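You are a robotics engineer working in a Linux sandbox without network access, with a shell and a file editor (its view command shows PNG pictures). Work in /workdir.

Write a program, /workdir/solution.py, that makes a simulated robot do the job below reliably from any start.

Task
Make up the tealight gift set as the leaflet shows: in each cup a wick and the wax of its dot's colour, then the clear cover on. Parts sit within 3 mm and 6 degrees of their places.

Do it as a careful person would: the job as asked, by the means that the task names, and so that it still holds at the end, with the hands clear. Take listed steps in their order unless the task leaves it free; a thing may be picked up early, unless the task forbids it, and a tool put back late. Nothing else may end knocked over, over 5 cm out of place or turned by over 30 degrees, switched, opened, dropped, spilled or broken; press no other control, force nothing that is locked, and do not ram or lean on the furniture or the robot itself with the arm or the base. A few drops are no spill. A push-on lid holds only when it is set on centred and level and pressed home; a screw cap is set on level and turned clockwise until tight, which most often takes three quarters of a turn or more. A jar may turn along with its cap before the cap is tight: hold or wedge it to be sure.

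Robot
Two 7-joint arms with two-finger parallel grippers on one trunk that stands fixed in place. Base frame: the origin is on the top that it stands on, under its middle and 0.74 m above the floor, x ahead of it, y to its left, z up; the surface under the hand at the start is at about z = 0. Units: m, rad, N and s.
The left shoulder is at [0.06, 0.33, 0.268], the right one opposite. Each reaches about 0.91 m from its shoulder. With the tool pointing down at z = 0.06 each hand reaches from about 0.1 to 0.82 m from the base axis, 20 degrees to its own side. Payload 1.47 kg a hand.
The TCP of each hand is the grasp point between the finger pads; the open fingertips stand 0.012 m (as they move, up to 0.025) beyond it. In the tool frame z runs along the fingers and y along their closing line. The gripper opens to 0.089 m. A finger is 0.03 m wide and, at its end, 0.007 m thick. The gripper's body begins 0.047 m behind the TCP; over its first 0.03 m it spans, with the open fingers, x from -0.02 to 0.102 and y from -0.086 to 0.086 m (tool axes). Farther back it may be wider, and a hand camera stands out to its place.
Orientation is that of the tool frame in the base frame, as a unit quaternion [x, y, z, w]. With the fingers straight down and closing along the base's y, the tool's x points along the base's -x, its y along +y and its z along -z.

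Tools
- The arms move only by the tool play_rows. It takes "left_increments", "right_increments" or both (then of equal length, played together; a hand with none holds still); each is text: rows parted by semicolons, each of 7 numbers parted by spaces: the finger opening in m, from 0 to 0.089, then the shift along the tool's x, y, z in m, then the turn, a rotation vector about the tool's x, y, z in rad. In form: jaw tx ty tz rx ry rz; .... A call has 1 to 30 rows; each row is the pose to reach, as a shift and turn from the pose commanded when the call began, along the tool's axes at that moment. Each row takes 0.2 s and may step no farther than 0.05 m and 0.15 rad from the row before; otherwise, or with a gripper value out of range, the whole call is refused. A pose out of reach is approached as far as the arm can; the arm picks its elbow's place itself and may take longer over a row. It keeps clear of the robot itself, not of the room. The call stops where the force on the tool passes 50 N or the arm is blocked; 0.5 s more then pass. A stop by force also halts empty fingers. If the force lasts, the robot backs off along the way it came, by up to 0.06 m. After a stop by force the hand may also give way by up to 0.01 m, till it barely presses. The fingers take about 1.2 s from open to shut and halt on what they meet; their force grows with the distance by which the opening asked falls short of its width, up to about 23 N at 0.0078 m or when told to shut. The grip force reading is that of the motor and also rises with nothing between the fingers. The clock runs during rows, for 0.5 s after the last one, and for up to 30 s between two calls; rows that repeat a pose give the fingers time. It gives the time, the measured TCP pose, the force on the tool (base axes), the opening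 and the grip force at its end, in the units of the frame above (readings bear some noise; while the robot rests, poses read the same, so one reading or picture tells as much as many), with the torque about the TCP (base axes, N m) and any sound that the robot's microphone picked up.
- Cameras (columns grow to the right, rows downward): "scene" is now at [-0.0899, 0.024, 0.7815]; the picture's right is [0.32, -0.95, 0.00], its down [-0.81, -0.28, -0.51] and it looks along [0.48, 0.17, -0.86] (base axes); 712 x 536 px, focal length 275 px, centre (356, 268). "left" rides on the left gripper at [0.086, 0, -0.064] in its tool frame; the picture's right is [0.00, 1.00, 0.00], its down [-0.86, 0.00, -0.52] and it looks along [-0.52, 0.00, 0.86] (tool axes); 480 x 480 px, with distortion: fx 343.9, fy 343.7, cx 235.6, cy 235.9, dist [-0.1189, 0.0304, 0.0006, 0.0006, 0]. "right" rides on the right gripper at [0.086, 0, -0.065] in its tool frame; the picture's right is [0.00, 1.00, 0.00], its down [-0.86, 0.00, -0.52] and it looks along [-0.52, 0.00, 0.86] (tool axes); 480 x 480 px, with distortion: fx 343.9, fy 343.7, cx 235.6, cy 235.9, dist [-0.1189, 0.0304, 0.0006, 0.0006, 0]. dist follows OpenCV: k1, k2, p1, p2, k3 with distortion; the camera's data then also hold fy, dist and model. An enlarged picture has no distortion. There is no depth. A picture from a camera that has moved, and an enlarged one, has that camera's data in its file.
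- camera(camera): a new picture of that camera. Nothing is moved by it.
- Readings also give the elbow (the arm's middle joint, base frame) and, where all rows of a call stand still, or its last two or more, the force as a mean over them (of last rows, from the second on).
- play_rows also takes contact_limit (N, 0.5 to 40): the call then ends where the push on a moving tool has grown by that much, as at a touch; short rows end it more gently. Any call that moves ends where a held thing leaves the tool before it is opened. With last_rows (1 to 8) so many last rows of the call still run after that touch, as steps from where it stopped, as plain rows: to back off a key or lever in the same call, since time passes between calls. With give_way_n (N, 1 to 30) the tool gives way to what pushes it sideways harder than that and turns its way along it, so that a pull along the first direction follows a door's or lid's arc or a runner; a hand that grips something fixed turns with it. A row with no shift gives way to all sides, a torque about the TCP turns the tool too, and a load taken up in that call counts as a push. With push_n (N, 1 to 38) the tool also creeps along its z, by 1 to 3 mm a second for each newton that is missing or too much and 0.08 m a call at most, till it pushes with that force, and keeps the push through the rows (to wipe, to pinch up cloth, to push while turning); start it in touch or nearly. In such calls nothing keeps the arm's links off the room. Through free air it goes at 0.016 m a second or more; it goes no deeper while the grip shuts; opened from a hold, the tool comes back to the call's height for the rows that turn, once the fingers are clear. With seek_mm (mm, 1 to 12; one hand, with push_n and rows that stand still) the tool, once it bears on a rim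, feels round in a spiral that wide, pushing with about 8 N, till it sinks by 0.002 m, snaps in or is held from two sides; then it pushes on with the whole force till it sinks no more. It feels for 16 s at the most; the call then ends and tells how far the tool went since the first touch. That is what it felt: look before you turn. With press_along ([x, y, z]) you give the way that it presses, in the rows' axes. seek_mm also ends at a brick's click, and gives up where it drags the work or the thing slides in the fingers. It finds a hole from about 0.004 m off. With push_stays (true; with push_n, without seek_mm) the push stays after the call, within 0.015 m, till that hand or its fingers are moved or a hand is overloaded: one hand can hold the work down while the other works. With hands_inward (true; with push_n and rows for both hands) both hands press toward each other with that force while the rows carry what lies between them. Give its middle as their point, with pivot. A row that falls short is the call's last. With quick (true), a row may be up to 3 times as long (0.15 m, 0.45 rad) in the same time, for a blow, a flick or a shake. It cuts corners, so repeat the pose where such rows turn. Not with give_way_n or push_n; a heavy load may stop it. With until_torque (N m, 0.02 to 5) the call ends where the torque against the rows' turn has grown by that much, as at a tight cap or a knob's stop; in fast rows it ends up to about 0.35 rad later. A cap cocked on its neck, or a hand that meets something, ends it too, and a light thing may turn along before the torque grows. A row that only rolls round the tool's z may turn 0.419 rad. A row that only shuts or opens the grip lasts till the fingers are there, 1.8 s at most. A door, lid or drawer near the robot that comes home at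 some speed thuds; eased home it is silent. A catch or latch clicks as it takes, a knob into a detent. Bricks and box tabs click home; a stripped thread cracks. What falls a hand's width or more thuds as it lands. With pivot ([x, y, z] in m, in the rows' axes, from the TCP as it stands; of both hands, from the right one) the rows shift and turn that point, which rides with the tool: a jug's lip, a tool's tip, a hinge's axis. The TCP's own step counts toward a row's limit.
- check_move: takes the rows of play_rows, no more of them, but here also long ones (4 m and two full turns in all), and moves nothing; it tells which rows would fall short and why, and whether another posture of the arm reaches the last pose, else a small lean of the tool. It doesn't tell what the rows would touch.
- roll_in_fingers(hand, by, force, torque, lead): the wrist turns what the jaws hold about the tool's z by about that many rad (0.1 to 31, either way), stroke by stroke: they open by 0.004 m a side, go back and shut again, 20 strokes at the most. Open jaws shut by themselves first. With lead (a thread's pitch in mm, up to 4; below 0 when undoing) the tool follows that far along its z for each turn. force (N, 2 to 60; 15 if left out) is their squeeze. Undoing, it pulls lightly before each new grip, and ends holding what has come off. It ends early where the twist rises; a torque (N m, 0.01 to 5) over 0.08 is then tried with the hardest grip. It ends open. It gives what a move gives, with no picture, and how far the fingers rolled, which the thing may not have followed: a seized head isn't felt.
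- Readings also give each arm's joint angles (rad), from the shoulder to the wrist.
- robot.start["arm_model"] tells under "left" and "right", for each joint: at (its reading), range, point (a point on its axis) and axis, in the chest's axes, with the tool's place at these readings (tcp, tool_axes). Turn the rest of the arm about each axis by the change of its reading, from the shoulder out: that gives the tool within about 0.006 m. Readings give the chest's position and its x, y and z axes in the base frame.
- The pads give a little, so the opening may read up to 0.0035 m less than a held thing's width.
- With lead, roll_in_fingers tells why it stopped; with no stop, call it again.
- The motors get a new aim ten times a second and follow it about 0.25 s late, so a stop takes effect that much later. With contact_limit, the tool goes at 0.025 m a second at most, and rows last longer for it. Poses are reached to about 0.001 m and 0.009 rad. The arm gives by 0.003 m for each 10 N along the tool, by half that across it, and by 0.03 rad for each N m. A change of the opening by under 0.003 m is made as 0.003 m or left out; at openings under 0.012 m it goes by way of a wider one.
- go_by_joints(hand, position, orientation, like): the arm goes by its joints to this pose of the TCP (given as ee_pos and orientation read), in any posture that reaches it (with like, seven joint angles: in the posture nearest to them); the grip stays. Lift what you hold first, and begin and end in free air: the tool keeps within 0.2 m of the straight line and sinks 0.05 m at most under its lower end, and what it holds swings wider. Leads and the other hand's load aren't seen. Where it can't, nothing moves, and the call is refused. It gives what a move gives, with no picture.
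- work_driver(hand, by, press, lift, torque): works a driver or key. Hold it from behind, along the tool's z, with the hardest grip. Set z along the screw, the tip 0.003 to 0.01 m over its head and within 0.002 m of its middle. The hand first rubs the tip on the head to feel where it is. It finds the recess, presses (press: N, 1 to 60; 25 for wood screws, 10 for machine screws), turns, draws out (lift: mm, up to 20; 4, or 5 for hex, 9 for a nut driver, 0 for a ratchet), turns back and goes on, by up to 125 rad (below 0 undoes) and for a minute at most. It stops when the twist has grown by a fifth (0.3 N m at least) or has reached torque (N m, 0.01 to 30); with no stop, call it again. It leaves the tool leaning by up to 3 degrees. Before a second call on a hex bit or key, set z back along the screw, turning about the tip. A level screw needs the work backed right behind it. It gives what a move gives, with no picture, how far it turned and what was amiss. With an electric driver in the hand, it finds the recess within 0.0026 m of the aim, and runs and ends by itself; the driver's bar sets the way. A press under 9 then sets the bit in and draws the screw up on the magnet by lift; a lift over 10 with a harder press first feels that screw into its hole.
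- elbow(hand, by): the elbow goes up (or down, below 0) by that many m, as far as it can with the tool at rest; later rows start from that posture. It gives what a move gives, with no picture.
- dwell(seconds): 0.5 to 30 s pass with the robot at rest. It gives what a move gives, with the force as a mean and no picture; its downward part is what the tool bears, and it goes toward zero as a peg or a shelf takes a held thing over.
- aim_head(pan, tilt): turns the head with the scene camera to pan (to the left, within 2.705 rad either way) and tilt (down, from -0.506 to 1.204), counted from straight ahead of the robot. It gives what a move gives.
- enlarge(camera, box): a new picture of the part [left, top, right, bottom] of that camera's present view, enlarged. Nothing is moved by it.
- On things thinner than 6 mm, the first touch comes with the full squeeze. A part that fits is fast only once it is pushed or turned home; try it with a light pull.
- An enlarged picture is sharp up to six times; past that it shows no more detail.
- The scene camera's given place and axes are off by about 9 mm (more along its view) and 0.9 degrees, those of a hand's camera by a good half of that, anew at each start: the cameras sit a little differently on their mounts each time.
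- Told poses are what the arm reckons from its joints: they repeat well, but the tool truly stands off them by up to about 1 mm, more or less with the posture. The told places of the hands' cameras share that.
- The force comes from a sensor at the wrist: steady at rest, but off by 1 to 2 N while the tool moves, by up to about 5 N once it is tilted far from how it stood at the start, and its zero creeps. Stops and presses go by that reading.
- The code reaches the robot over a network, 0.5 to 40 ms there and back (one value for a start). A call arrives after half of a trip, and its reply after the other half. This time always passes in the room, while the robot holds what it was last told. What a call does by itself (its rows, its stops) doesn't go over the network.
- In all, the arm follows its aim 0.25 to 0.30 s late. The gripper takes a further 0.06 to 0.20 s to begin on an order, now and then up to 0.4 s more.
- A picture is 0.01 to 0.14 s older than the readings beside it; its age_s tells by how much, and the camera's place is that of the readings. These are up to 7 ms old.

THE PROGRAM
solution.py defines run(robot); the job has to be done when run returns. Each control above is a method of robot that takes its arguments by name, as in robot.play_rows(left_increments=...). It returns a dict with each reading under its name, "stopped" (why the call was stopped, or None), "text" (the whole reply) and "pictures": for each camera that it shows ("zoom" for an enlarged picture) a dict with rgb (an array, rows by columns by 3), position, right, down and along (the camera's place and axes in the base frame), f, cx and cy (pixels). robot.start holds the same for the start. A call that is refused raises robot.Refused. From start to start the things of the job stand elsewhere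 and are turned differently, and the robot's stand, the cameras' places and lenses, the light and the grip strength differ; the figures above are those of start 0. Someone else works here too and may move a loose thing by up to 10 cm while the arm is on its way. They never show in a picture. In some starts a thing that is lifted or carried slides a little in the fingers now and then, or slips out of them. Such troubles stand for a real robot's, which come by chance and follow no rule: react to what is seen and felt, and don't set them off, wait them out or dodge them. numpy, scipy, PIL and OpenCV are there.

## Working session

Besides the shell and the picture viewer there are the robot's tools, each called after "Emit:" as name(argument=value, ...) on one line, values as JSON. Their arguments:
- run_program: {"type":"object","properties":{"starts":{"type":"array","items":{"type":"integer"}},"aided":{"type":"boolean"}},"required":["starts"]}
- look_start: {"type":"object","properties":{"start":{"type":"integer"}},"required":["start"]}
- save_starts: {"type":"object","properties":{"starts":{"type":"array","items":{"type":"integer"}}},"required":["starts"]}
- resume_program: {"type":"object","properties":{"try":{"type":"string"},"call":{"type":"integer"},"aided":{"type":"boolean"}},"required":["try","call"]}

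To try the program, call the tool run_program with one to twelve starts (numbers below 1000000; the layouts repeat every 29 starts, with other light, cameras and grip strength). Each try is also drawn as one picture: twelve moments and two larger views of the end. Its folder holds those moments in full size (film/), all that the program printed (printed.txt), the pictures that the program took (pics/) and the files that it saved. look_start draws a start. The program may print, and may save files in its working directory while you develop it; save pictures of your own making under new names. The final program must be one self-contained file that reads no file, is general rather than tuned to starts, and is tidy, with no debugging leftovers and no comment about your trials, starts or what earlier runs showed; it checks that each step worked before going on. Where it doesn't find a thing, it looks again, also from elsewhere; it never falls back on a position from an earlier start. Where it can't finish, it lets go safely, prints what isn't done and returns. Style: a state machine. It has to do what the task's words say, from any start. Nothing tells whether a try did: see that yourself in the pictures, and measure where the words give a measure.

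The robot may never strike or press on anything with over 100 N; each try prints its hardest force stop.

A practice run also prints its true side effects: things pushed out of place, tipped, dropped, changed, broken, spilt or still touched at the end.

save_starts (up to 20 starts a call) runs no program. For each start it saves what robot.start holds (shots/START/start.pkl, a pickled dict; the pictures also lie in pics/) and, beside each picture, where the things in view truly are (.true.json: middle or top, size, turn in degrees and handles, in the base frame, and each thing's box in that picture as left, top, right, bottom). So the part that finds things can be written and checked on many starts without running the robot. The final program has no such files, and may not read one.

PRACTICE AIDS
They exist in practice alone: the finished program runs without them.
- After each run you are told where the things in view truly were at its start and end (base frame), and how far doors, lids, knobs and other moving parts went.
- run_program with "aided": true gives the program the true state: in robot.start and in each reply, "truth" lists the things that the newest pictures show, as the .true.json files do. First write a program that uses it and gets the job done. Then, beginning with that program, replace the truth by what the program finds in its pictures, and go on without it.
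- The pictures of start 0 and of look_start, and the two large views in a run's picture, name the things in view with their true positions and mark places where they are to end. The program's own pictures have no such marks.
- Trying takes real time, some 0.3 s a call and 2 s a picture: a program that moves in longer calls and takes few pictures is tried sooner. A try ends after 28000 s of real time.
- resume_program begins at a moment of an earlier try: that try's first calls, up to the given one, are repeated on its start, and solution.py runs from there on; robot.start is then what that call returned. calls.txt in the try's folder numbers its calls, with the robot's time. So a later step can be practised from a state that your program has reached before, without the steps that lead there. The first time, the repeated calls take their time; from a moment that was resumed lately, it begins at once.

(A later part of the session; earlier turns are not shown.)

Emit:
run_program(starts=[203,205,206,207,209,210,212,213,221,223,224,230], aided=true)

```text
start 203: the program ran to its end; ended at 868 s after 580 calls; force stops 0; side effects: none; picture: runs/018_start203/film.png
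truly, at the start (base frame, m): tealight holder middle [0.266, 0.274, 0.012], turned -171.0 degrees; deep metal cup middle [0.266, 0.42, 0.019], turned -14.0 degrees; waxed wick middle [0.264, 0.581, 0.028], turned 86.0 degrees; pressed wax blank middle [0.384, -0.086, 0.021], turned -100.0 degrees; deep metal cup middle [0.284, 0.508, 0.019], turned 86.0 degrees; waxed wick middle [0.292, 0.613, 0.028], turned -153.0 degrees; pressed wax blank middle [0.238, -0.067, 0.021], turned 110.0 degrees; deep metal cup middle [0.398, 0.39, 0.019], turned -88.0 degrees; waxed wick middle [0.444, 0.575, 0.028], turned -38.0 degrees; pressed wax blank middle [0.32, -0.075, 0.021], turned 90.0 degrees; deep metal cup middle [0.377, 0.465, 0.019], turned -48.0 degrees; waxed wick middle [0.357, 0.591, 0.028], turned -43.0 degrees; pressed wax blank middle [0.279, 0.083, 0.021], turned -61.0 degrees; clear cover middle [0.407, 0.074, 0.032], turned 96.0 degrees; teal t-shirt middle [0.323, 0.784, 0.05], its own corners (two of the hem, then the upper outer ends) [[0.423, 0.741, 0.006], [0.39, 0.759, 0.005], [0.42, 0.824, 0.035], [0.42, 0.809, 0.008]], the middle of its top edge [0.265, 0.806, 0.082], 12% lying open; washing basket middle [0.32, 0.79, 0.043], turned -90.0 degrees
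truly, at the end (base frame, m): tealight holder middle [0.266, 0.274, 0.012], turned -171.0 degrees; deep metal cup middle [0.292, 0.273, 0.026], turned -44.0 degrees; pressed wax blank middle [0.342, 0.28, 0.031], turned -56.0 degrees; deep metal cup middle [0.241, 0.265, 0.026], turned 132.0 degrees; waxed wick middle [0.192, 0.257, 0.038], turned -94.0 degrees; pressed wax blank middle [0.292, 0.273, 0.031], turned 110.0 degrees; deep metal cup middle [0.342, 0.28, 0.026], turned -133.0 degrees; waxed wick middle [0.343, 0.28, 0.038], turned -109.0 degrees; pressed wax blank middle [0.242, 0.265, 0.031], turned 105.0 degrees; deep metal cup middle [0.191, 0.257, 0.026], turned -108.0 degrees; pressed wax blank middle [0.191, 0.257, 0.031], turned 43.0 degrees; clear cover middle [0.267, 0.268, 0.039], turned -171.0 degrees; cup board middle [0.334, 0.502, 0.005], turned -94.0 degrees; gift set leaflet middle [0.59, 0.192, 0.133], turned -87.0 degrees
The gift set is made up.
calls 580 real 1304

start 205: the program ran to its end; ended at 969 s after 637 calls; force stops 0; side effects: none; picture: runs/018_start205/film.png
truly, at the start (base frame, m): tealight holder middle [0.25, 0.185, 0.012], turned 105.0 degrees; deep metal cup middle [0.232, 0.367, 0.019], turned -57.0 degrees; pressed wax blank middle [0.268, -0.055, 0.021], turned 104.0 degrees; deep metal cup middle [0.353, 0.307, 0.01], turned -177.0 degrees; pressed wax blank middle [0.266, 0.012, 0.021], turned 139.0 degrees; deep metal cup middle [0.313, 0.378, 0.019], turned 63.0 degrees; pressed wax blank middle [0.32, -0.125, 0.021], turned 90.0 degrees; deep metal cup middle [0.365, 0.448, 0.019], turned 90.0 degrees; pressed wax blank middle [0.434, 0.054, 0.016], turned 94.0 degrees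; clear cover middle [0.401, -0.085, 0.032], turned -90.0 degrees; gift set leaflet middle [0.589, 0.257, 0.133], turned -88.0 degrees; wax board middle [0.325, -0.085, 0.005], turned -90.0 degrees; folded teal t-shirt middle [0.379, -0.379, 0.029], turned -89.0 degrees; folded teal t-shirt middle [0.396, -0.374, 0.009], turned -91.0 degrees; cup board middle [0.325, 0.445, 0.005], turned -90.0 degrees
truly, at the end (base frame, m): tealight holder middle [0.25, 0.185, 0.012], turned 105.0 degrees; deep metal cup middle [0.266, 0.11, 0.026], turned 17.0 degrees; pressed wax blank middle [0.266, 0.11, 0.031], turned 149.0 degrees; deep metal cup middle [0.253, 0.159, 0.026], turned -177.0 degrees; waxed wick middle [0.253, 0.159, 0.038], turned -101.0 degrees; pressed wax blank middle [0.253, 0.159, 0.031], turned 155.0 degrees; deep metal cup middle [0.238, 0.208, 0.026], turned -71.0 degrees; waxed wick middle [0.266, 0.11, 0.038], turned -12.0 degrees; pressed wax blank middle [0.239, 0.208, 0.031], turned -30.0 degrees; deep metal cup middle [0.225, 0.257, 0.026], turned -75.0 degrees; waxed wick middle [0.225, 0.257, 0.038], turned -173.0 degrees; pressed wax blank middle [0.226, 0.256, 0.031], turned 164.0 degrees; clear cover middle [0.245, 0.183, 0.039], turned 106.0 degrees; cup board middle [0.325, 0.445, 0.005], turned -90.0 degrees; gift set leaflet middle [0.589, 0.257, 0.133], turned -88.0 degrees
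The gift set is made up.
calls 637 real 1406

start 206: the program ran to its end; ended at 969 s after 670 calls; force stops 0; side effects: none; picture: runs/018_start206/film.png
truly, at the start (base frame, m): tealight holder middle [0.29, 0.075, 0.012], turned -159.0 degrees; deep metal cup middle [0.397, 0.35, 0.019], turned 147.0 degrees; waxed wick middle [0.283, 0.431, 0.028], turned -25.0 degrees; pressed wax blank middle [0.328, -0.13, 0.021], turned 81.0 degrees; deep metal cup middle [0.235, 0.247, 0.019], turned -148.0 degrees; pressed wax blank middle [0.241, -0.202, 0.021], turned 55.0 degrees; deep metal cup middle [0.221, 0.376, 0.019], turned 56.0 degrees; waxed wick middle [0.233, 0.453, 0.028], turned -25.0 degrees; pressed wax blank middle [0.318, -0.221, 0.021], turned 90.0 degrees; deep metal cup middle [0.428, 0.23, 0.017], turned 161.0 degrees; pressed wax blank middle [0.226, -0.08, 0.021], turned 119.0 degrees; clear cover middle [0.399, -0.18, 0.032], turned -90.0 degrees; gift set leaflet middle [0.592, 0.108, 0.133], turned -97.0 degrees; wax board middle [0.323, -0.181, 0.005], turned -90.0 degrees; folded teal t-shirt middle [0.379, -0.479, 0.029], turned -89.0 degrees; folded teal t-shirt middle [0.396, -0.474, 0.009], turned -91.0 degrees
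truly, at the end (base frame, m): tealight holder middle [0.29, 0.075, 0.012], turned -159.0 degrees; deep metal cup middle [0.221, 0.043, 0.026], turned 147.0 degrees; waxed wick middle [0.222, 0.043, 0.038], turned -83.0 degrees; pressed wax blank middle [0.364, 0.096, 0.031], turned 97.0 degrees; deep metal cup middle [0.316, 0.079, 0.026], turned 107.0 degrees; waxed wick middle [0.364, 0.097, 0.038], turned 159.0 degrees; pressed wax blank middle [0.316, 0.079, 0.031], turned 112.0 degrees; deep metal cup middle [0.269, 0.061, 0.026], turned 56.0 degrees; pressed wax blank middle [0.269, 0.061, 0.031], turned 90.0 degrees; deep metal cup middle [0.364, 0.097, 0.026], turned 118.0 degrees; waxed wick middle [0.316, 0.079, 0.038], turned -113.0 degrees; pressed wax blank middle [0.221, 0.044, 0.031], turned 135.0 degrees; clear cover middle [0.292, 0.07, 0.039], turned -159.0 degrees; cup board middle [0.325, 0.345, 0.005], turned -90.0 degrees; gift set leaflet middle [0.592, 0.108, 0.133], turned -97.0 degrees; teal t-shirt middle [0.323, 0.634, 0.05], its own corners (two of the hem, then the upper outer ends) [[0.422, 0.591, 0.006], [0.39, 0.61, 0.005], [0.42, 0.674, 0.035], [0.42, 0.659, 0.008]], the middle of its top edge [0.264, 0.656, 0.082], 12% lying open
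the wax at the cream dot: the part has been moved
The gift set is made up.
calls 670 real 1382

start 207: the program ran to its end; ended at 1049 s after 694 calls; force stops 0; side effects: none; picture: runs/018_start207/film.png
truly, at the start (base frame, m): tealight holder middle [0.278, 0.197, 0.012], turned -90.0 degrees; deep metal cup middle [0.287, 0.348, 0.019], turned -102.0 degrees; waxed wick middle [0.25, 0.52, 0.028], turned 90.0 degrees; pressed wax blank middle [0.242, -0.031, 0.021], turned -90.0 degrees; deep metal cup middle [0.333, 0.461, 0.019], turned -22.0 degrees; pressed wax blank middle [0.257, -0.103, 0.021], turned -154.0 degrees; deep metal cup middle [0.413, 0.303, 0.01], turned -146.0 degrees; waxed wick middle [0.428, 0.521, 0.028], turned -3.0 degrees; pressed wax blank middle [0.32, -0.125, 0.021], turned 90.0 degrees; deep metal cup middle [0.403, 0.435, 0.019], turned 92.0 degrees; pressed wax blank middle [0.326, 0.046, 0.017], turned 170.0 degrees; clear cover middle [0.401, -0.085, 0.032], turned -90.0 degrees; gift set leaflet middle [0.596, 0.112, 0.133], turned -89.0 degrees; wax board middle [0.325, -0.085, 0.005], turned -90.0 degrees; cup board middle [0.325, 0.445, 0.005], turned -90.0 degrees; folded teal t-shirt middle [0.379, -0.379, 0.029], turned -89.0 degrees
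truly, at the end (base frame, m): tealight holder middle [0.279, 0.197, 0.012], turned -90.0 degrees; deep metal cup middle [0.284, 0.223, 0.026], turned 153.0 degrees; waxed wick middle [0.284, 0.273, 0.038], turned 28.0 degrees; pressed wax blank middle [0.283, 0.273, 0.031], turned -90.0 degrees; deep metal cup middle [0.283, 0.274, 0.026], turned -67.0 degrees; pressed wax blank middle [0.284, 0.223, 0.031], turned -149.0 degrees; deep metal cup middle [0.284, 0.121, 0.026], turned 18.0 degrees; waxed wick middle [0.284, 0.222, 0.038], turned -35.0 degrees; pressed wax blank middle [0.284, 0.171, 0.031], turned 105.0 degrees; deep metal cup middle [0.284, 0.172, 0.026], turned 62.0 degrees; waxed wick middle [0.284, 0.122, 0.038], turned 142.0 degrees; pressed wax blank middle [0.284, 0.122, 0.031], turned -11.0 degrees; clear cover middle [0.284, 0.196, 0.039], turned -89.0 degrees; cup board middle [0.325, 0.445, 0.005], turned -90.0 degrees; gift set leaflet middle [0.596, 0.112, 0.133], turned -89.0 degrees
the wax at the cream dot: the part has been moved
The gift set is made up.
calls 694 real 1467

start 209: the program ran to its end; ended at 955 s after 625 calls; force stops 0; side effects: none; picture: runs/018_start209/film.png
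truly, at the start (base frame, m): tealight holder middle [0.31, 0.193, 0.012], turned -161.0 degrees; deep metal cup middle [0.217, 0.348, 0.019], turned 141.0 degrees; pressed wax blank middle [0.238, -0.054, 0.021], turned 100.0 degrees; deep metal cup middle [0.434, 0.438, 0.019], turned -106.0 degrees; pressed wax blank middle [0.25, -0.125, 0.021], turned 90.0 degrees; deep metal cup middle [0.395, 0.347, 0.019], turned -94.0 degrees; pressed wax blank middle [0.323, 0.045, 0.018], turned -7.0 degrees; deep metal cup middle [0.333, 0.444, 0.019], turned -130.0 degrees; pressed wax blank middle [0.223, 0.017, 0.021], turned -132.0 degrees; clear cover middle [0.401, -0.085, 0.032], turned -90.0 degrees; wax board middle [0.325, -0.085, 0.005], turned -90.0 degrees; gift set leaflet middle [0.579, 0.136, 0.133], turned -93.0 degrees; folded teal t-shirt middle [0.379, -0.379, 0.029], turned -89.0 degrees; folded teal t-shirt middle [0.396, -0.374, 0.009], turned -91.0 degrees; cup board middle [0.325, 0.445, 0.005], turned -90.0 degrees
truly, at the end (base frame, m): tealight holder middle [0.31, 0.193, 0.012], turned -161.0 degrees; deep metal cup middle [0.384, 0.213, 0.026], turned -23.0 degrees; waxed wick middle [0.385, 0.212, 0.038], turned -37.0 degrees; pressed wax blank middle [0.384, 0.213, 0.031], turned 130.0 degrees; deep metal cup middle [0.335, 0.196, 0.026], turned -121.0 degrees; waxed wick middle [0.24, 0.164, 0.038], turned -72.0 degrees; pressed wax blank middle [0.336, 0.196, 0.031], turned 120.0 degrees; deep metal cup middle [0.288, 0.18, 0.026], turned -19.0 degrees; waxed wick middle [0.336, 0.196, 0.038], turned 24.0 degrees; pressed wax blank middle [0.288, 0.179, 0.031], turned -52.0 degrees; deep metal cup middle [0.24, 0.164, 0.026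], turned 169.0 degrees; pressed wax blank middle [0.241, 0.163, 0.031], turned -13.0 degrees; clear cover middle [0.311, 0.188, 0.039], turned -161.0 degrees; cup board middle [0.325, 0.445, 0.005], turned -90.0 degrees; gift set leaflet middle [0.579, 0.136, 0.133], turned -93.0 degrees
The gift set is made up.
calls 625 real 1358

start 210: the program ran to its end; ended at 910 s after 590 calls; force stops 0; side effects: none; picture: runs/018_start210/film.png
truly, at the start (base frame, m): tealight holder middle [0.247, 0.232, 0.012], turned 162.0 degrees; deep metal cup middle [0.343, 0.396, 0.019], turned -107.0 degrees; waxed wick middle [0.413, 0.554, 0.028], turned -103.0 degrees; pressed wax blank middle [0.238, 0.075, 0.012], turned -14.0 degrees; deep metal cup middle [0.238, 0.452, 0.019], turned 170.0 degrees; waxed wick middle [0.3, 0.554, 0.028], turned 43.0 degrees; pressed wax blank middle [0.313, 0.016, 0.021], turned 173.0 degrees; deep metal cup middle [0.365, 0.464, 0.019], turned 104.0 degrees; waxed wick middle [0.246, 0.553, 0.028], turned 133.0 degrees; pressed wax blank middle [0.316, -0.08, 0.021], turned 178.0 degrees; deep metal cup middle [0.428, 0.343, 0.019], turned 111.0 degrees; waxed wick middle [0.445, 0.484, 0.019], turned -33.0 degrees; pressed wax blank middle [0.237, -0.081, 0.021], turned -102.0 degrees; clear cover middle [0.401, -0.085, 0.032], turned -90.0 degrees; wax board middle [0.325, -0.085, 0.005], turned -90.0 degrees; gift set leaflet middle [0.592, 0.113, 0.133], turned -85.0 degrees
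truly, at the end (base frame, m): tealight holder middle [0.247, 0.232, 0.012], turned 162.0 degrees; deep metal cup middle [0.222, 0.235, 0.026], turned -152.0 degrees; waxed wick middle [0.174, 0.25, 0.038], turned -57.0 degrees; pressed wax blank middle [0.319, 0.204, 0.031], turned 15.0 degrees; deep metal cup middle [0.27, 0.219, 0.026], turned 109.0 degrees; pressed wax blank middle [0.27, 0.22, 0.031], turned -36.0 degrees; deep metal cup middle [0.174, 0.25, 0.026], turned 119.0 degrees; pressed wax blank middle [0.222, 0.236, 0.031], turned 149.0 degrees; deep metal cup middle [0.319, 0.204, 0.026], turned 7.0 degrees; waxed wick middle [0.319, 0.204, 0.038], turned -78.0 degrees; pressed wax blank middle [0.174, 0.249, 0.031], turned -164.0 degrees; clear cover middle [0.247, 0.227, 0.039], turned 163.0 degrees; cup board middle [0.325, 0.445, 0.005], turned -90.0 degrees; gift set leaflet middle [0.592, 0.113, 0.133], turned -85.0 degrees
The gift set is made up.
calls 590 real 1345

start 212: the program ran to its end; ended at 1085 s after 713 calls; force stops 0; side effects: none; picture: runs/018_start212/film.png
truly, at the start (base frame, m): tealight holder middle [0.297, 0.11, 0.012], turned -93.0 degrees; deep metal cup middle [0.385, 0.208, 0.01], turned -96.0 degrees; pressed wax blank middle [0.322, -0.035, 0.017], turned -50.0 degrees; deep metal cup middle [0.263, 0.262, 0.019], turned 68.0 degrees; pressed wax blank middle [0.26, -0.203, 0.021], turned 87.0 degrees; deep metal cup middle [0.434, 0.364, 0.019], turned -179.0 degrees; waxed wick middle [0.391, 0.427, 0.028], turned -29.0 degrees; pressed wax blank middle [0.431, -0.042, 0.018], turned -87.0 degrees; deep metal cup middle [0.391, 0.299, 0.019], turned 155.0 degrees; waxed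 wick middle [0.427, 0.433, 0.028], turned 91.0 degrees; pressed wax blank middle [0.244, -0.076, 0.021], turned 105.0 degrees; clear cover middle [0.406, -0.21, 0.032], turned 2.0 degrees; wax board middle [0.337, -0.167, 0.005], turned -93.0 degrees; gift set leaflet middle [0.594, 0.114, 0.133], turned -97.0 degrees; folded teal t-shirt middle [0.379, -0.479, 0.029], turned -89.0 degrees; folded teal t-shirt middle [0.396, -0.474, 0.009], turned -91.0 degrees
truly, at the end (base frame, m): tealight holder middle [0.297, 0.11, 0.012], turned -93.0 degrees; deep metal cup middle [0.3, 0.084, 0.026], turned -98.0 degrees; pressed wax blank middle [0.307, 0.187, 0.031], turned -65.0 degrees; deep metal cup middle [0.298, 0.034, 0.026], turned 114.0 degrees; waxed wick middle [0.307, 0.186, 0.038], turned 137.0 degrees; pressed wax blank middle [0.303, 0.135, 0.031], turned 147.0 degrees; deep metal cup middle [0.303, 0.135, 0.026], turned -151.0 degrees; waxed wick middle [0.299, 0.035, 0.038], turned -26.0 degrees; pressed wax blank middle [0.301, 0.085, 0.031], turned -70.0 degrees; deep metal cup middle [0.307, 0.186, 0.026], turned 123.0 degrees; pressed wax blank middle [0.298, 0.035, 0.031], turned 135.0 degrees; clear cover middle [0.302, 0.109, 0.039], turned -93.0 degrees; cup board middle [0.325, 0.345, 0.005], turned -90.0 degrees; gift set leaflet middle [0.594, 0.114, 0.133], turned -97.0 degrees; teal t-shirt middle [0.323, 0.634, 0.05], its own corners (two of the hem, then the upper outer ends) [[0.422, 0.591, 0.006], [0.39, 0.61, 0.005], [0.42, 0.674, 0.035], [0.42, 0.659, 0.008]], the middle of its top edge [0.264, 0.656, 0.082], 12% lying open
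the cup at the pink dot: the move was cut short
the cup at the cream dot: the move was cut short
The gift set is made up.
calls 713 real 1459

start 213: the program ran to its end; ended at 1659 s after 1087 calls; force stops 0; side effects: none; picture: runs/018_start213/film.png
truly, at the start (base frame, m): tealight holder middle [0.193, 0.194, 0.012], turned 167.0 degrees; deep metal cup middle [0.167, 0.378, 0.016], turned -125.0 degrees; waxed wick middle [0.359, 0.571, 0.028], turned 179.0 degrees; pressed wax blank middle [0.269, 0.014, 0.021], turned 90.0 degrees; deep metal cup middle [0.252, 0.461, 0.019], turned -137.0 degrees; waxed wick middle [0.375, 0.613, 0.019], turned 77.0 degrees; pressed wax blank middle [0.271, -0.048, 0.021], turned -30.0 degrees; deep metal cup middle [0.19, 0.516, 0.019], turned 178.0 degrees; waxed wick middle [0.22, 0.6, 0.028], turned 164.0 degrees; pressed wax blank middle [0.265, 0.086, 0.021], turned -12.0 degrees; deep metal cup middle [0.344, 0.481, 0.019], turned -166.0 degrees; waxed wick middle [0.255, 0.625, 0.017], turned -68.0 degrees; pressed wax blank middle [0.19, 0.041, 0.021], turned -168.0 degrees; clear cover middle [0.35, -0.026, 0.032], turned -90.0 degrees; folded teal t-shirt middle [0.329, -0.329, 0.029], turned -89.0 degrees; folded teal t-shirt middle [0.346, -0.324, 0.009], turned -91.0 degrees
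truly, at the end (base frame, m): tealight holder middle [0.193, 0.194, 0.012], turned 167.0 degrees; deep metal cup middle [0.267, 0.172, 0.026], turned -158.0 degrees; waxed wick middle [0.167, 0.195, 0.038], turned 54.0 degrees; pressed wax blank middle [0.267, 0.171, 0.031], turned 0.0 degrees; deep metal cup middle [0.167, 0.195, 0.026], turned 88.0 degrees; waxed wick middle [0.217, 0.184, 0.038], turned 97.0 degrees; pressed wax blank middle [0.218, 0.184, 0.031], turned -45.0 degrees; deep metal cup middle [0.217, 0.184, 0.026], turned 104.0 degrees; waxed wick middle [0.119, 0.206, 0.038], turned 124.0 degrees; pressed wax blank middle [0.168, 0.195, 0.031], turned 105.0 degrees; deep metal cup middle [0.118, 0.207, 0.026], turned 3.0 degrees; waxed wick middle [0.267, 0.172, 0.038], turned -39.0 degrees; pressed wax blank middle [0.119, 0.206, 0.031], turned 101.0 degrees; clear cover middle [0.228, 0.061, 0.036], turned 167.0 degrees; gift set leaflet middle [0.529, 0.275, 0.133], turned -92.0 degrees; cup board middle [0.275, 0.495, 0.005], turned -90.0 degrees
the cup at the teal dot: the move was cut short
the cover: the move was cut short
the cover: no such part is in sight
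the cover: no such part is in sight
the cover: no such part is in sight
the cover: no such part is in sight
the cover: no such part is in sight
the cover: no such part is in sight
the cover: no such part is in sight
the cover: no such part is in sight
Not done: the cover.
calls 1087 real 1968

start 221: the program ran to its end; ended at 1185 s after 766 calls; force stops 0; side effects: none; picture: runs/018_start221/film.png
truly, at the start (base frame, m): tealight holder middle [0.31, 0.187, 0.012], turned -44.0 degrees; deep metal cup middle [0.221, 0.385, 0.019], turned 157.0 degrees; pressed wax blank middle [0.311, -0.009, 0.021], turned -78.0 degrees; deep metal cup middle [0.265, 0.467, 0.019], turned -150.0 degrees; waxed wick middle [0.465, 0.5, 0.004], turned 64.0 degrees; pressed wax blank middle [0.231, 0.023, 0.021], turned -24.0 degrees; deep metal cup middle [0.348, 0.378, 0.019], turned -136.0 degrees; pressed wax blank middle [0.32, -0.097, 0.021], turned 157.0 degrees; deep metal cup middle [0.345, 0.464, 0.019], turned -102.0 degrees; pressed wax blank middle [0.246, -0.036, 0.021], turned 94.0 degrees; clear cover middle [0.399, -0.066, 0.032], turned -86.0 degrees; gift set leaflet middle [0.571, 0.209, 0.133], turned -94.0 degrees; wax board middle [0.324, -0.071, 0.005], turned -86.0 degrees; cup board middle [0.325, 0.445, 0.005], turned -90.0 degrees; folded teal t-shirt middle [0.379, -0.379, 0.029], turned -89.0 degrees; folded teal t-shirt middle [0.396, -0.374, 0.009], turned -91.0 degrees
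truly, at the end (base frame, m): tealight holder middle [0.305, 0.189, 0.012], turned -45.0 degrees; deep metal cup middle [0.363, 0.139, 0.026], turned 96.0 degrees; waxed wick middle [0.255, 0.246, 0.038], turned 47.0 degrees; pressed wax blank middle [0.255, 0.245, 0.031], turned -124.0 degrees; deep metal cup middle [0.291, 0.21, 0.026], turned 119.0 degrees; waxed wick middle [0.327, 0.174, 0.038], turned -69.0 degrees; pressed wax blank middle [0.292, 0.209, 0.031], turned 5.0 degrees; deep metal cup middle [0.255, 0.246, 0.026], turned -166.0 degrees; waxed wick middle [0.363, 0.137, 0.038], turned 179.0 degrees; pressed wax blank middle [0.327, 0.174, 0.031], turned -159.0 degrees; deep metal cup middle [0.327, 0.174, 0.026], turned 171.0 degrees; pressed wax blank middle [0.363, 0.138, 0.031], turned 124.0 degrees; clear cover middle [0.308, 0.192, 0.039], turned -45.0 degrees; cup board middle [0.325, 0.445, 0.005], turned -90.0 degrees; gift set leaflet middle [0.571, 0.209, 0.133], turned -94.0 degrees
the cup at the purple dot: the fingers missed the part
The gift set is made up.
calls 766 real 1581

start 223: the program ran to its end; ended at 956 s after 635 calls; force stops 0; side effects: none; picture: runs/018_start223/film.png
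truly, at the start (base frame, m): tealight holder middle [0.288, 0.164, 0.012], turned -170.0 degrees; deep metal cup middle [0.366, 0.302, 0.01], turned 121.0 degrees; pressed wax blank middle [0.292, 0.023, 0.021], turned 168.0 degrees; deep metal cup middle [0.267, 0.413, 0.019], turned 109.0 degrees; pressed wax blank middle [0.256, -0.121, 0.021], turned 89.0 degrees; deep metal cup middle [0.359, 0.377, 0.019], turned 92.0 degrees; pressed wax blank middle [0.326, -0.122, 0.021], turned 89.0 degrees; deep metal cup middle [0.331, 0.499, 0.019], turned 25.0 degrees; pressed wax blank middle [0.309, -0.05, 0.021], turned 54.0 degrees; clear cover middle [0.407, -0.082, 0.032], turned -91.0 degrees; gift set leaflet middle [0.577, 0.211, 0.133], turned -91.0 degrees; wax board middle [0.331, -0.082, 0.005], turned -91.0 degrees; folded teal t-shirt middle [0.379, -0.379, 0.029], turned -89.0 degrees; folded teal t-shirt middle [0.396, -0.374, 0.009], turned -91.0 degrees; cup board middle [0.317, 0.448, 0.005], turned -88.0 degrees
truly, at the end (base frame, m): tealight holder middle [0.288, 0.164, 0.012], turned -170.0 degrees; deep metal cup middle [0.364, 0.173, 0.026], turned 61.0 degrees; waxed wick middle [0.215, 0.145, 0.038], turned -177.0 degrees; pressed wax blank middle [0.364, 0.172, 0.031], turned 152.0 degrees; deep metal cup middle [0.264, 0.154, 0.026], turned 94.0 degrees; waxed wick middle [0.314, 0.163, 0.038], turned 87.0 degrees; pressed wax blank middle [0.315, 0.164, 0.031], turned 90.0 degrees; deep metal cup middle [0.314, 0.164, 0.026], turned 62.0 degrees; pressed wax blank middle [0.265, 0.154, 0.031], turned 104.0 degrees; deep metal cup middle [0.214, 0.146, 0.026], turned -50.0 degrees; waxed wick middle [0.364, 0.172, 0.038], turned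 87.0 degrees; pressed wax blank middle [0.215, 0.146, 0.031], turned -20.0 degrees; clear cover middle [0.289, 0.159, 0.039], turned -170.0 degrees; cup board middle [0.317, 0.448, 0.005], turned -88.0 degrees; gift set leaflet middle [0.577, 0.211, 0.133], turned -91.0 degrees
The gift set is made up.
calls 635 real 1367

start 224: the program ran to its end; ended at 1265 s after 813 calls; force stops 0; side effects: none; picture: runs/018_start224/film.png
truly, at the start (base frame, m): tealight holder middle [0.252, 0.283, 0.012], turned 2.0 degrees; deep metal cup middle [0.362, 0.503, 0.019], turned 147.0 degrees; waxed wick middle [0.13, 0.606, 0.004], turned 93.0 degrees; pressed wax blank middle [0.204, 0.083, 0.021], turned -31.0 degrees; deep metal cup middle [0.171, 0.483, 0.019], turned 22.0 degrees; waxed wick middle [0.254, 0.603, 0.028], turned -65.0 degrees; pressed wax blank middle [0.27, -0.054, 0.021], turned 123.0 degrees; deep metal cup middle [0.227, 0.399, 0.019], turned -106.0 degrees; waxed wick middle [0.335, 0.609, 0.028], turned -107.0 degrees; pressed wax blank middle [0.21, -0.008, 0.021], turned 81.0 degrees; deep metal cup middle [0.288, 0.497, 0.019], turned 174.0 degrees; waxed wick middle [0.301, 0.611, 0.028], turned 63.0 degrees; pressed wax blank middle [0.327, 0.119, 0.012], turned -34.0 degrees; clear cover middle [0.351, -0.035, 0.032], turned -90.0 degrees; folded teal t-shirt middle [0.329, -0.329, 0.029], turned -89.0 degrees; folded teal t-shirt middle [0.346, -0.324, 0.009], turned -91.0 degrees
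truly, at the end (base frame, m): tealight holder middle [0.252, 0.283, 0.012], turned 2.0 degrees; deep metal cup middle [0.226, 0.287, 0.026], turned -18.0 degrees; waxed wick middle [0.328, 0.292, 0.038], turned 111.0 degrees; pressed wax blank middle [0.175, 0.286, 0.031], turned -76.0 degrees; deep metal cup middle [0.278, 0.29, 0.026], turned -38.0 degrees; waxed wick middle [0.278, 0.289, 0.038], turned 161.0 degrees; pressed wax blank middle [0.227, 0.288, 0.031], turned -58.0 degrees; deep metal cup middle [0.328, 0.292, 0.026], turned -136.0 degrees; pressed wax blank middle [0.277, 0.289, 0.031], turned 51.0 degrees; deep metal cup middle [0.175, 0.286, 0.026], turned 129.0 degrees; waxed wick middle [0.175, 0.285, 0.038], turned 147.0 degrees; pressed wax blank middle [0.329, 0.292, 0.031], turned -82.0 degrees; clear cover middle [0.252, 0.289, 0.039], turned 2.0 degrees; gift set leaflet middle [0.545, 0.165, 0.133], turned -95.0 degrees; cup board middle [0.272, 0.503, 0.005], turned -89.0 degrees
the wick at the pink dot: the move was cut short
the wick at the purple dot: the fingers met something
The gift set is made up.
calls 813 real 1728

start 230: the program ran to its end; ended at 1961 s after 1270 calls; force stops 0; side effects: none; picture: runs/018_start230/film.png
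truly, at the start (base frame, m): tealight holder middle [0.276, 0.268, 0.012], turned -17.0 degrees; deep metal cup middle [0.268, 0.509, 0.019], turned -125.0 degrees; pressed wax blank middle [0.318, 0.072, 0.021], turned 42.0 degrees; deep metal cup middle [0.419, 0.542, 0.019], turned -174.0 degrees; waxed wick middle [0.438, 0.452, 0.019], turned 165.0 degrees; pressed wax blank middle [0.301, -0.003, 0.021], turned 91.0 degrees; deep metal cup middle [0.337, 0.414, 0.019], turned -126.0 degrees; pressed wax blank middle [0.32, -0.075, 0.021], turned 90.0 degrees; deep metal cup middle [0.223, 0.425, 0.019], turned -63.0 degrees; pressed wax blank middle [0.25, 0.005, 0.021], turned 90.0 degrees; clear cover middle [0.401, -0.035, 0.032], turned -90.0 degrees; gift set leaflet middle [0.583, 0.194, 0.133], turned -93.0 degrees; wax board middle [0.325, -0.035, 0.005], turned -90.0 degrees; cup board middle [0.318, 0.509, 0.005], turned -89.0 degrees; folded teal t-shirt middle [0.379, -0.329, 0.029], turned -89.0 degrees; folded teal t-shirt middle [0.396, -0.324, 0.009], turned -91.0 degrees
truly, at the end (base frame, m): tealight holder middle [0.276, 0.268, 0.012], turned -17.0 degrees; deep metal cup middle [0.205, 0.295, 0.026], turned -111.0 degrees; waxed wick middle [0.253, 0.28, 0.038], turned -86.0 degrees; pressed wax blank middle [0.205, 0.296, 0.031], turned -151.0 degrees; deep metal cup middle [0.302, 0.265, 0.026], turned 140.0 degrees; waxed wick middle [0.302, 0.266, 0.038], turned 147.0 degrees; pressed wax blank middle [0.253, 0.28, 0.031], turned 106.0 degrees; deep metal cup middle [0.253, 0.28, 0.026], turned -80.0 degrees; waxed wick middle [0.205, 0.296, 0.038], turned 129.0 degrees; pressed wax blank middle [0.302, 0.265, 0.031], turned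 -120.0 degrees; deep metal cup middle [0.351, 0.25, 0.026], turned -124.0 degrees; waxed wick middle [0.35, 0.25, 0.038], turned 27.0 degrees; pressed wax blank middle [0.351, 0.25, 0.031], turned 135.0 degrees; clear cover middle [0.346, 0.108, 0.034], turned -52.0 degrees; gift set leaflet middle [0.583, 0.194, 0.133], turned -93.0 degrees; cup board middle [0.318, 0.509, 0.005], turned -89.0 degrees
the wick at the cream dot: the move was cut short
the wick at the teal dot: the move was cut short
the wick at the teal dot: the move was cut short
the cover: the move was cut short
the cover: no such part is in sight
the cover: no such part is in sight
the cover: the holder is not in sight
the cover: no such part is in sight
the cover: no such part is in sight
the cover: no such part is in sight
the cover: no such part is in sight
the cover: no such part is in sight
Not done: the cover.
calls 1270 real 2300
```

```bash
cd /workdir; ls; ls src dev runs | head -100; wc -l src/*
```

```text
dev
pics
runs
shots
solution.py
src
start0
dev:
base.py
build.py
cal.pkl
cal2.pkl
collect.py
data.py
dbg.py
e1.py
e2.py
e3.py
e4.py
ed.py
exp.py
kin.py
lg.py
m.png
m1.png
m2.png
m3.png
mont.py
out.txt
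scene1.pkl
scene10.pkl
scene11.pkl
scene13.pkl
scene15.pkl
scene21.pkl
scene22.pkl
scene24.pkl
scene25.pkl
scene27.pkl
scene28.pkl
scene9.pkl
show.py
sol.py
sol_old.py
spy.py
src_bak1
src_bak2
src_bak3
src_bak4
src_bak5
summ.py
t1.py
t146.py
t166.py
t2.py
t3.py
t4.py
t5.py
tc.py
tc2.py
tcal.py
tcam.py
tcup.py
tf.py
tfo.py
tg.py
th.py
theld.py
tloc.py
tly.py
toff.py
tp.py
tpath.py
tplan.py
tq.py
tr.py
tslide.py
tstock.py
tver.py
tver2.py
tver3.py
tver4.py
tver5.py
tver6.py
tver7.py
tw.py
tw2.py
tw3.py
twall.py
twick.py
v1.py
vis.py
x1.py

runs:
003_start0
004_start0
005_start0
006_start0
007_start10
007_start5
008_start1
008_start10
008_start11
008_start13
008_start15
008_start21
   164 src/a_head.py
   205 src/b_view.py
   115 src/c_holder.py
   192 src/d_parts.py
   127 src/e_edges.py
    79 src/f_wicks.py
   211 src/g_room.py
   156 src/k_arm.py
   323 src/l_plan.py
   515 src/m_machine.py
  2087 total
```

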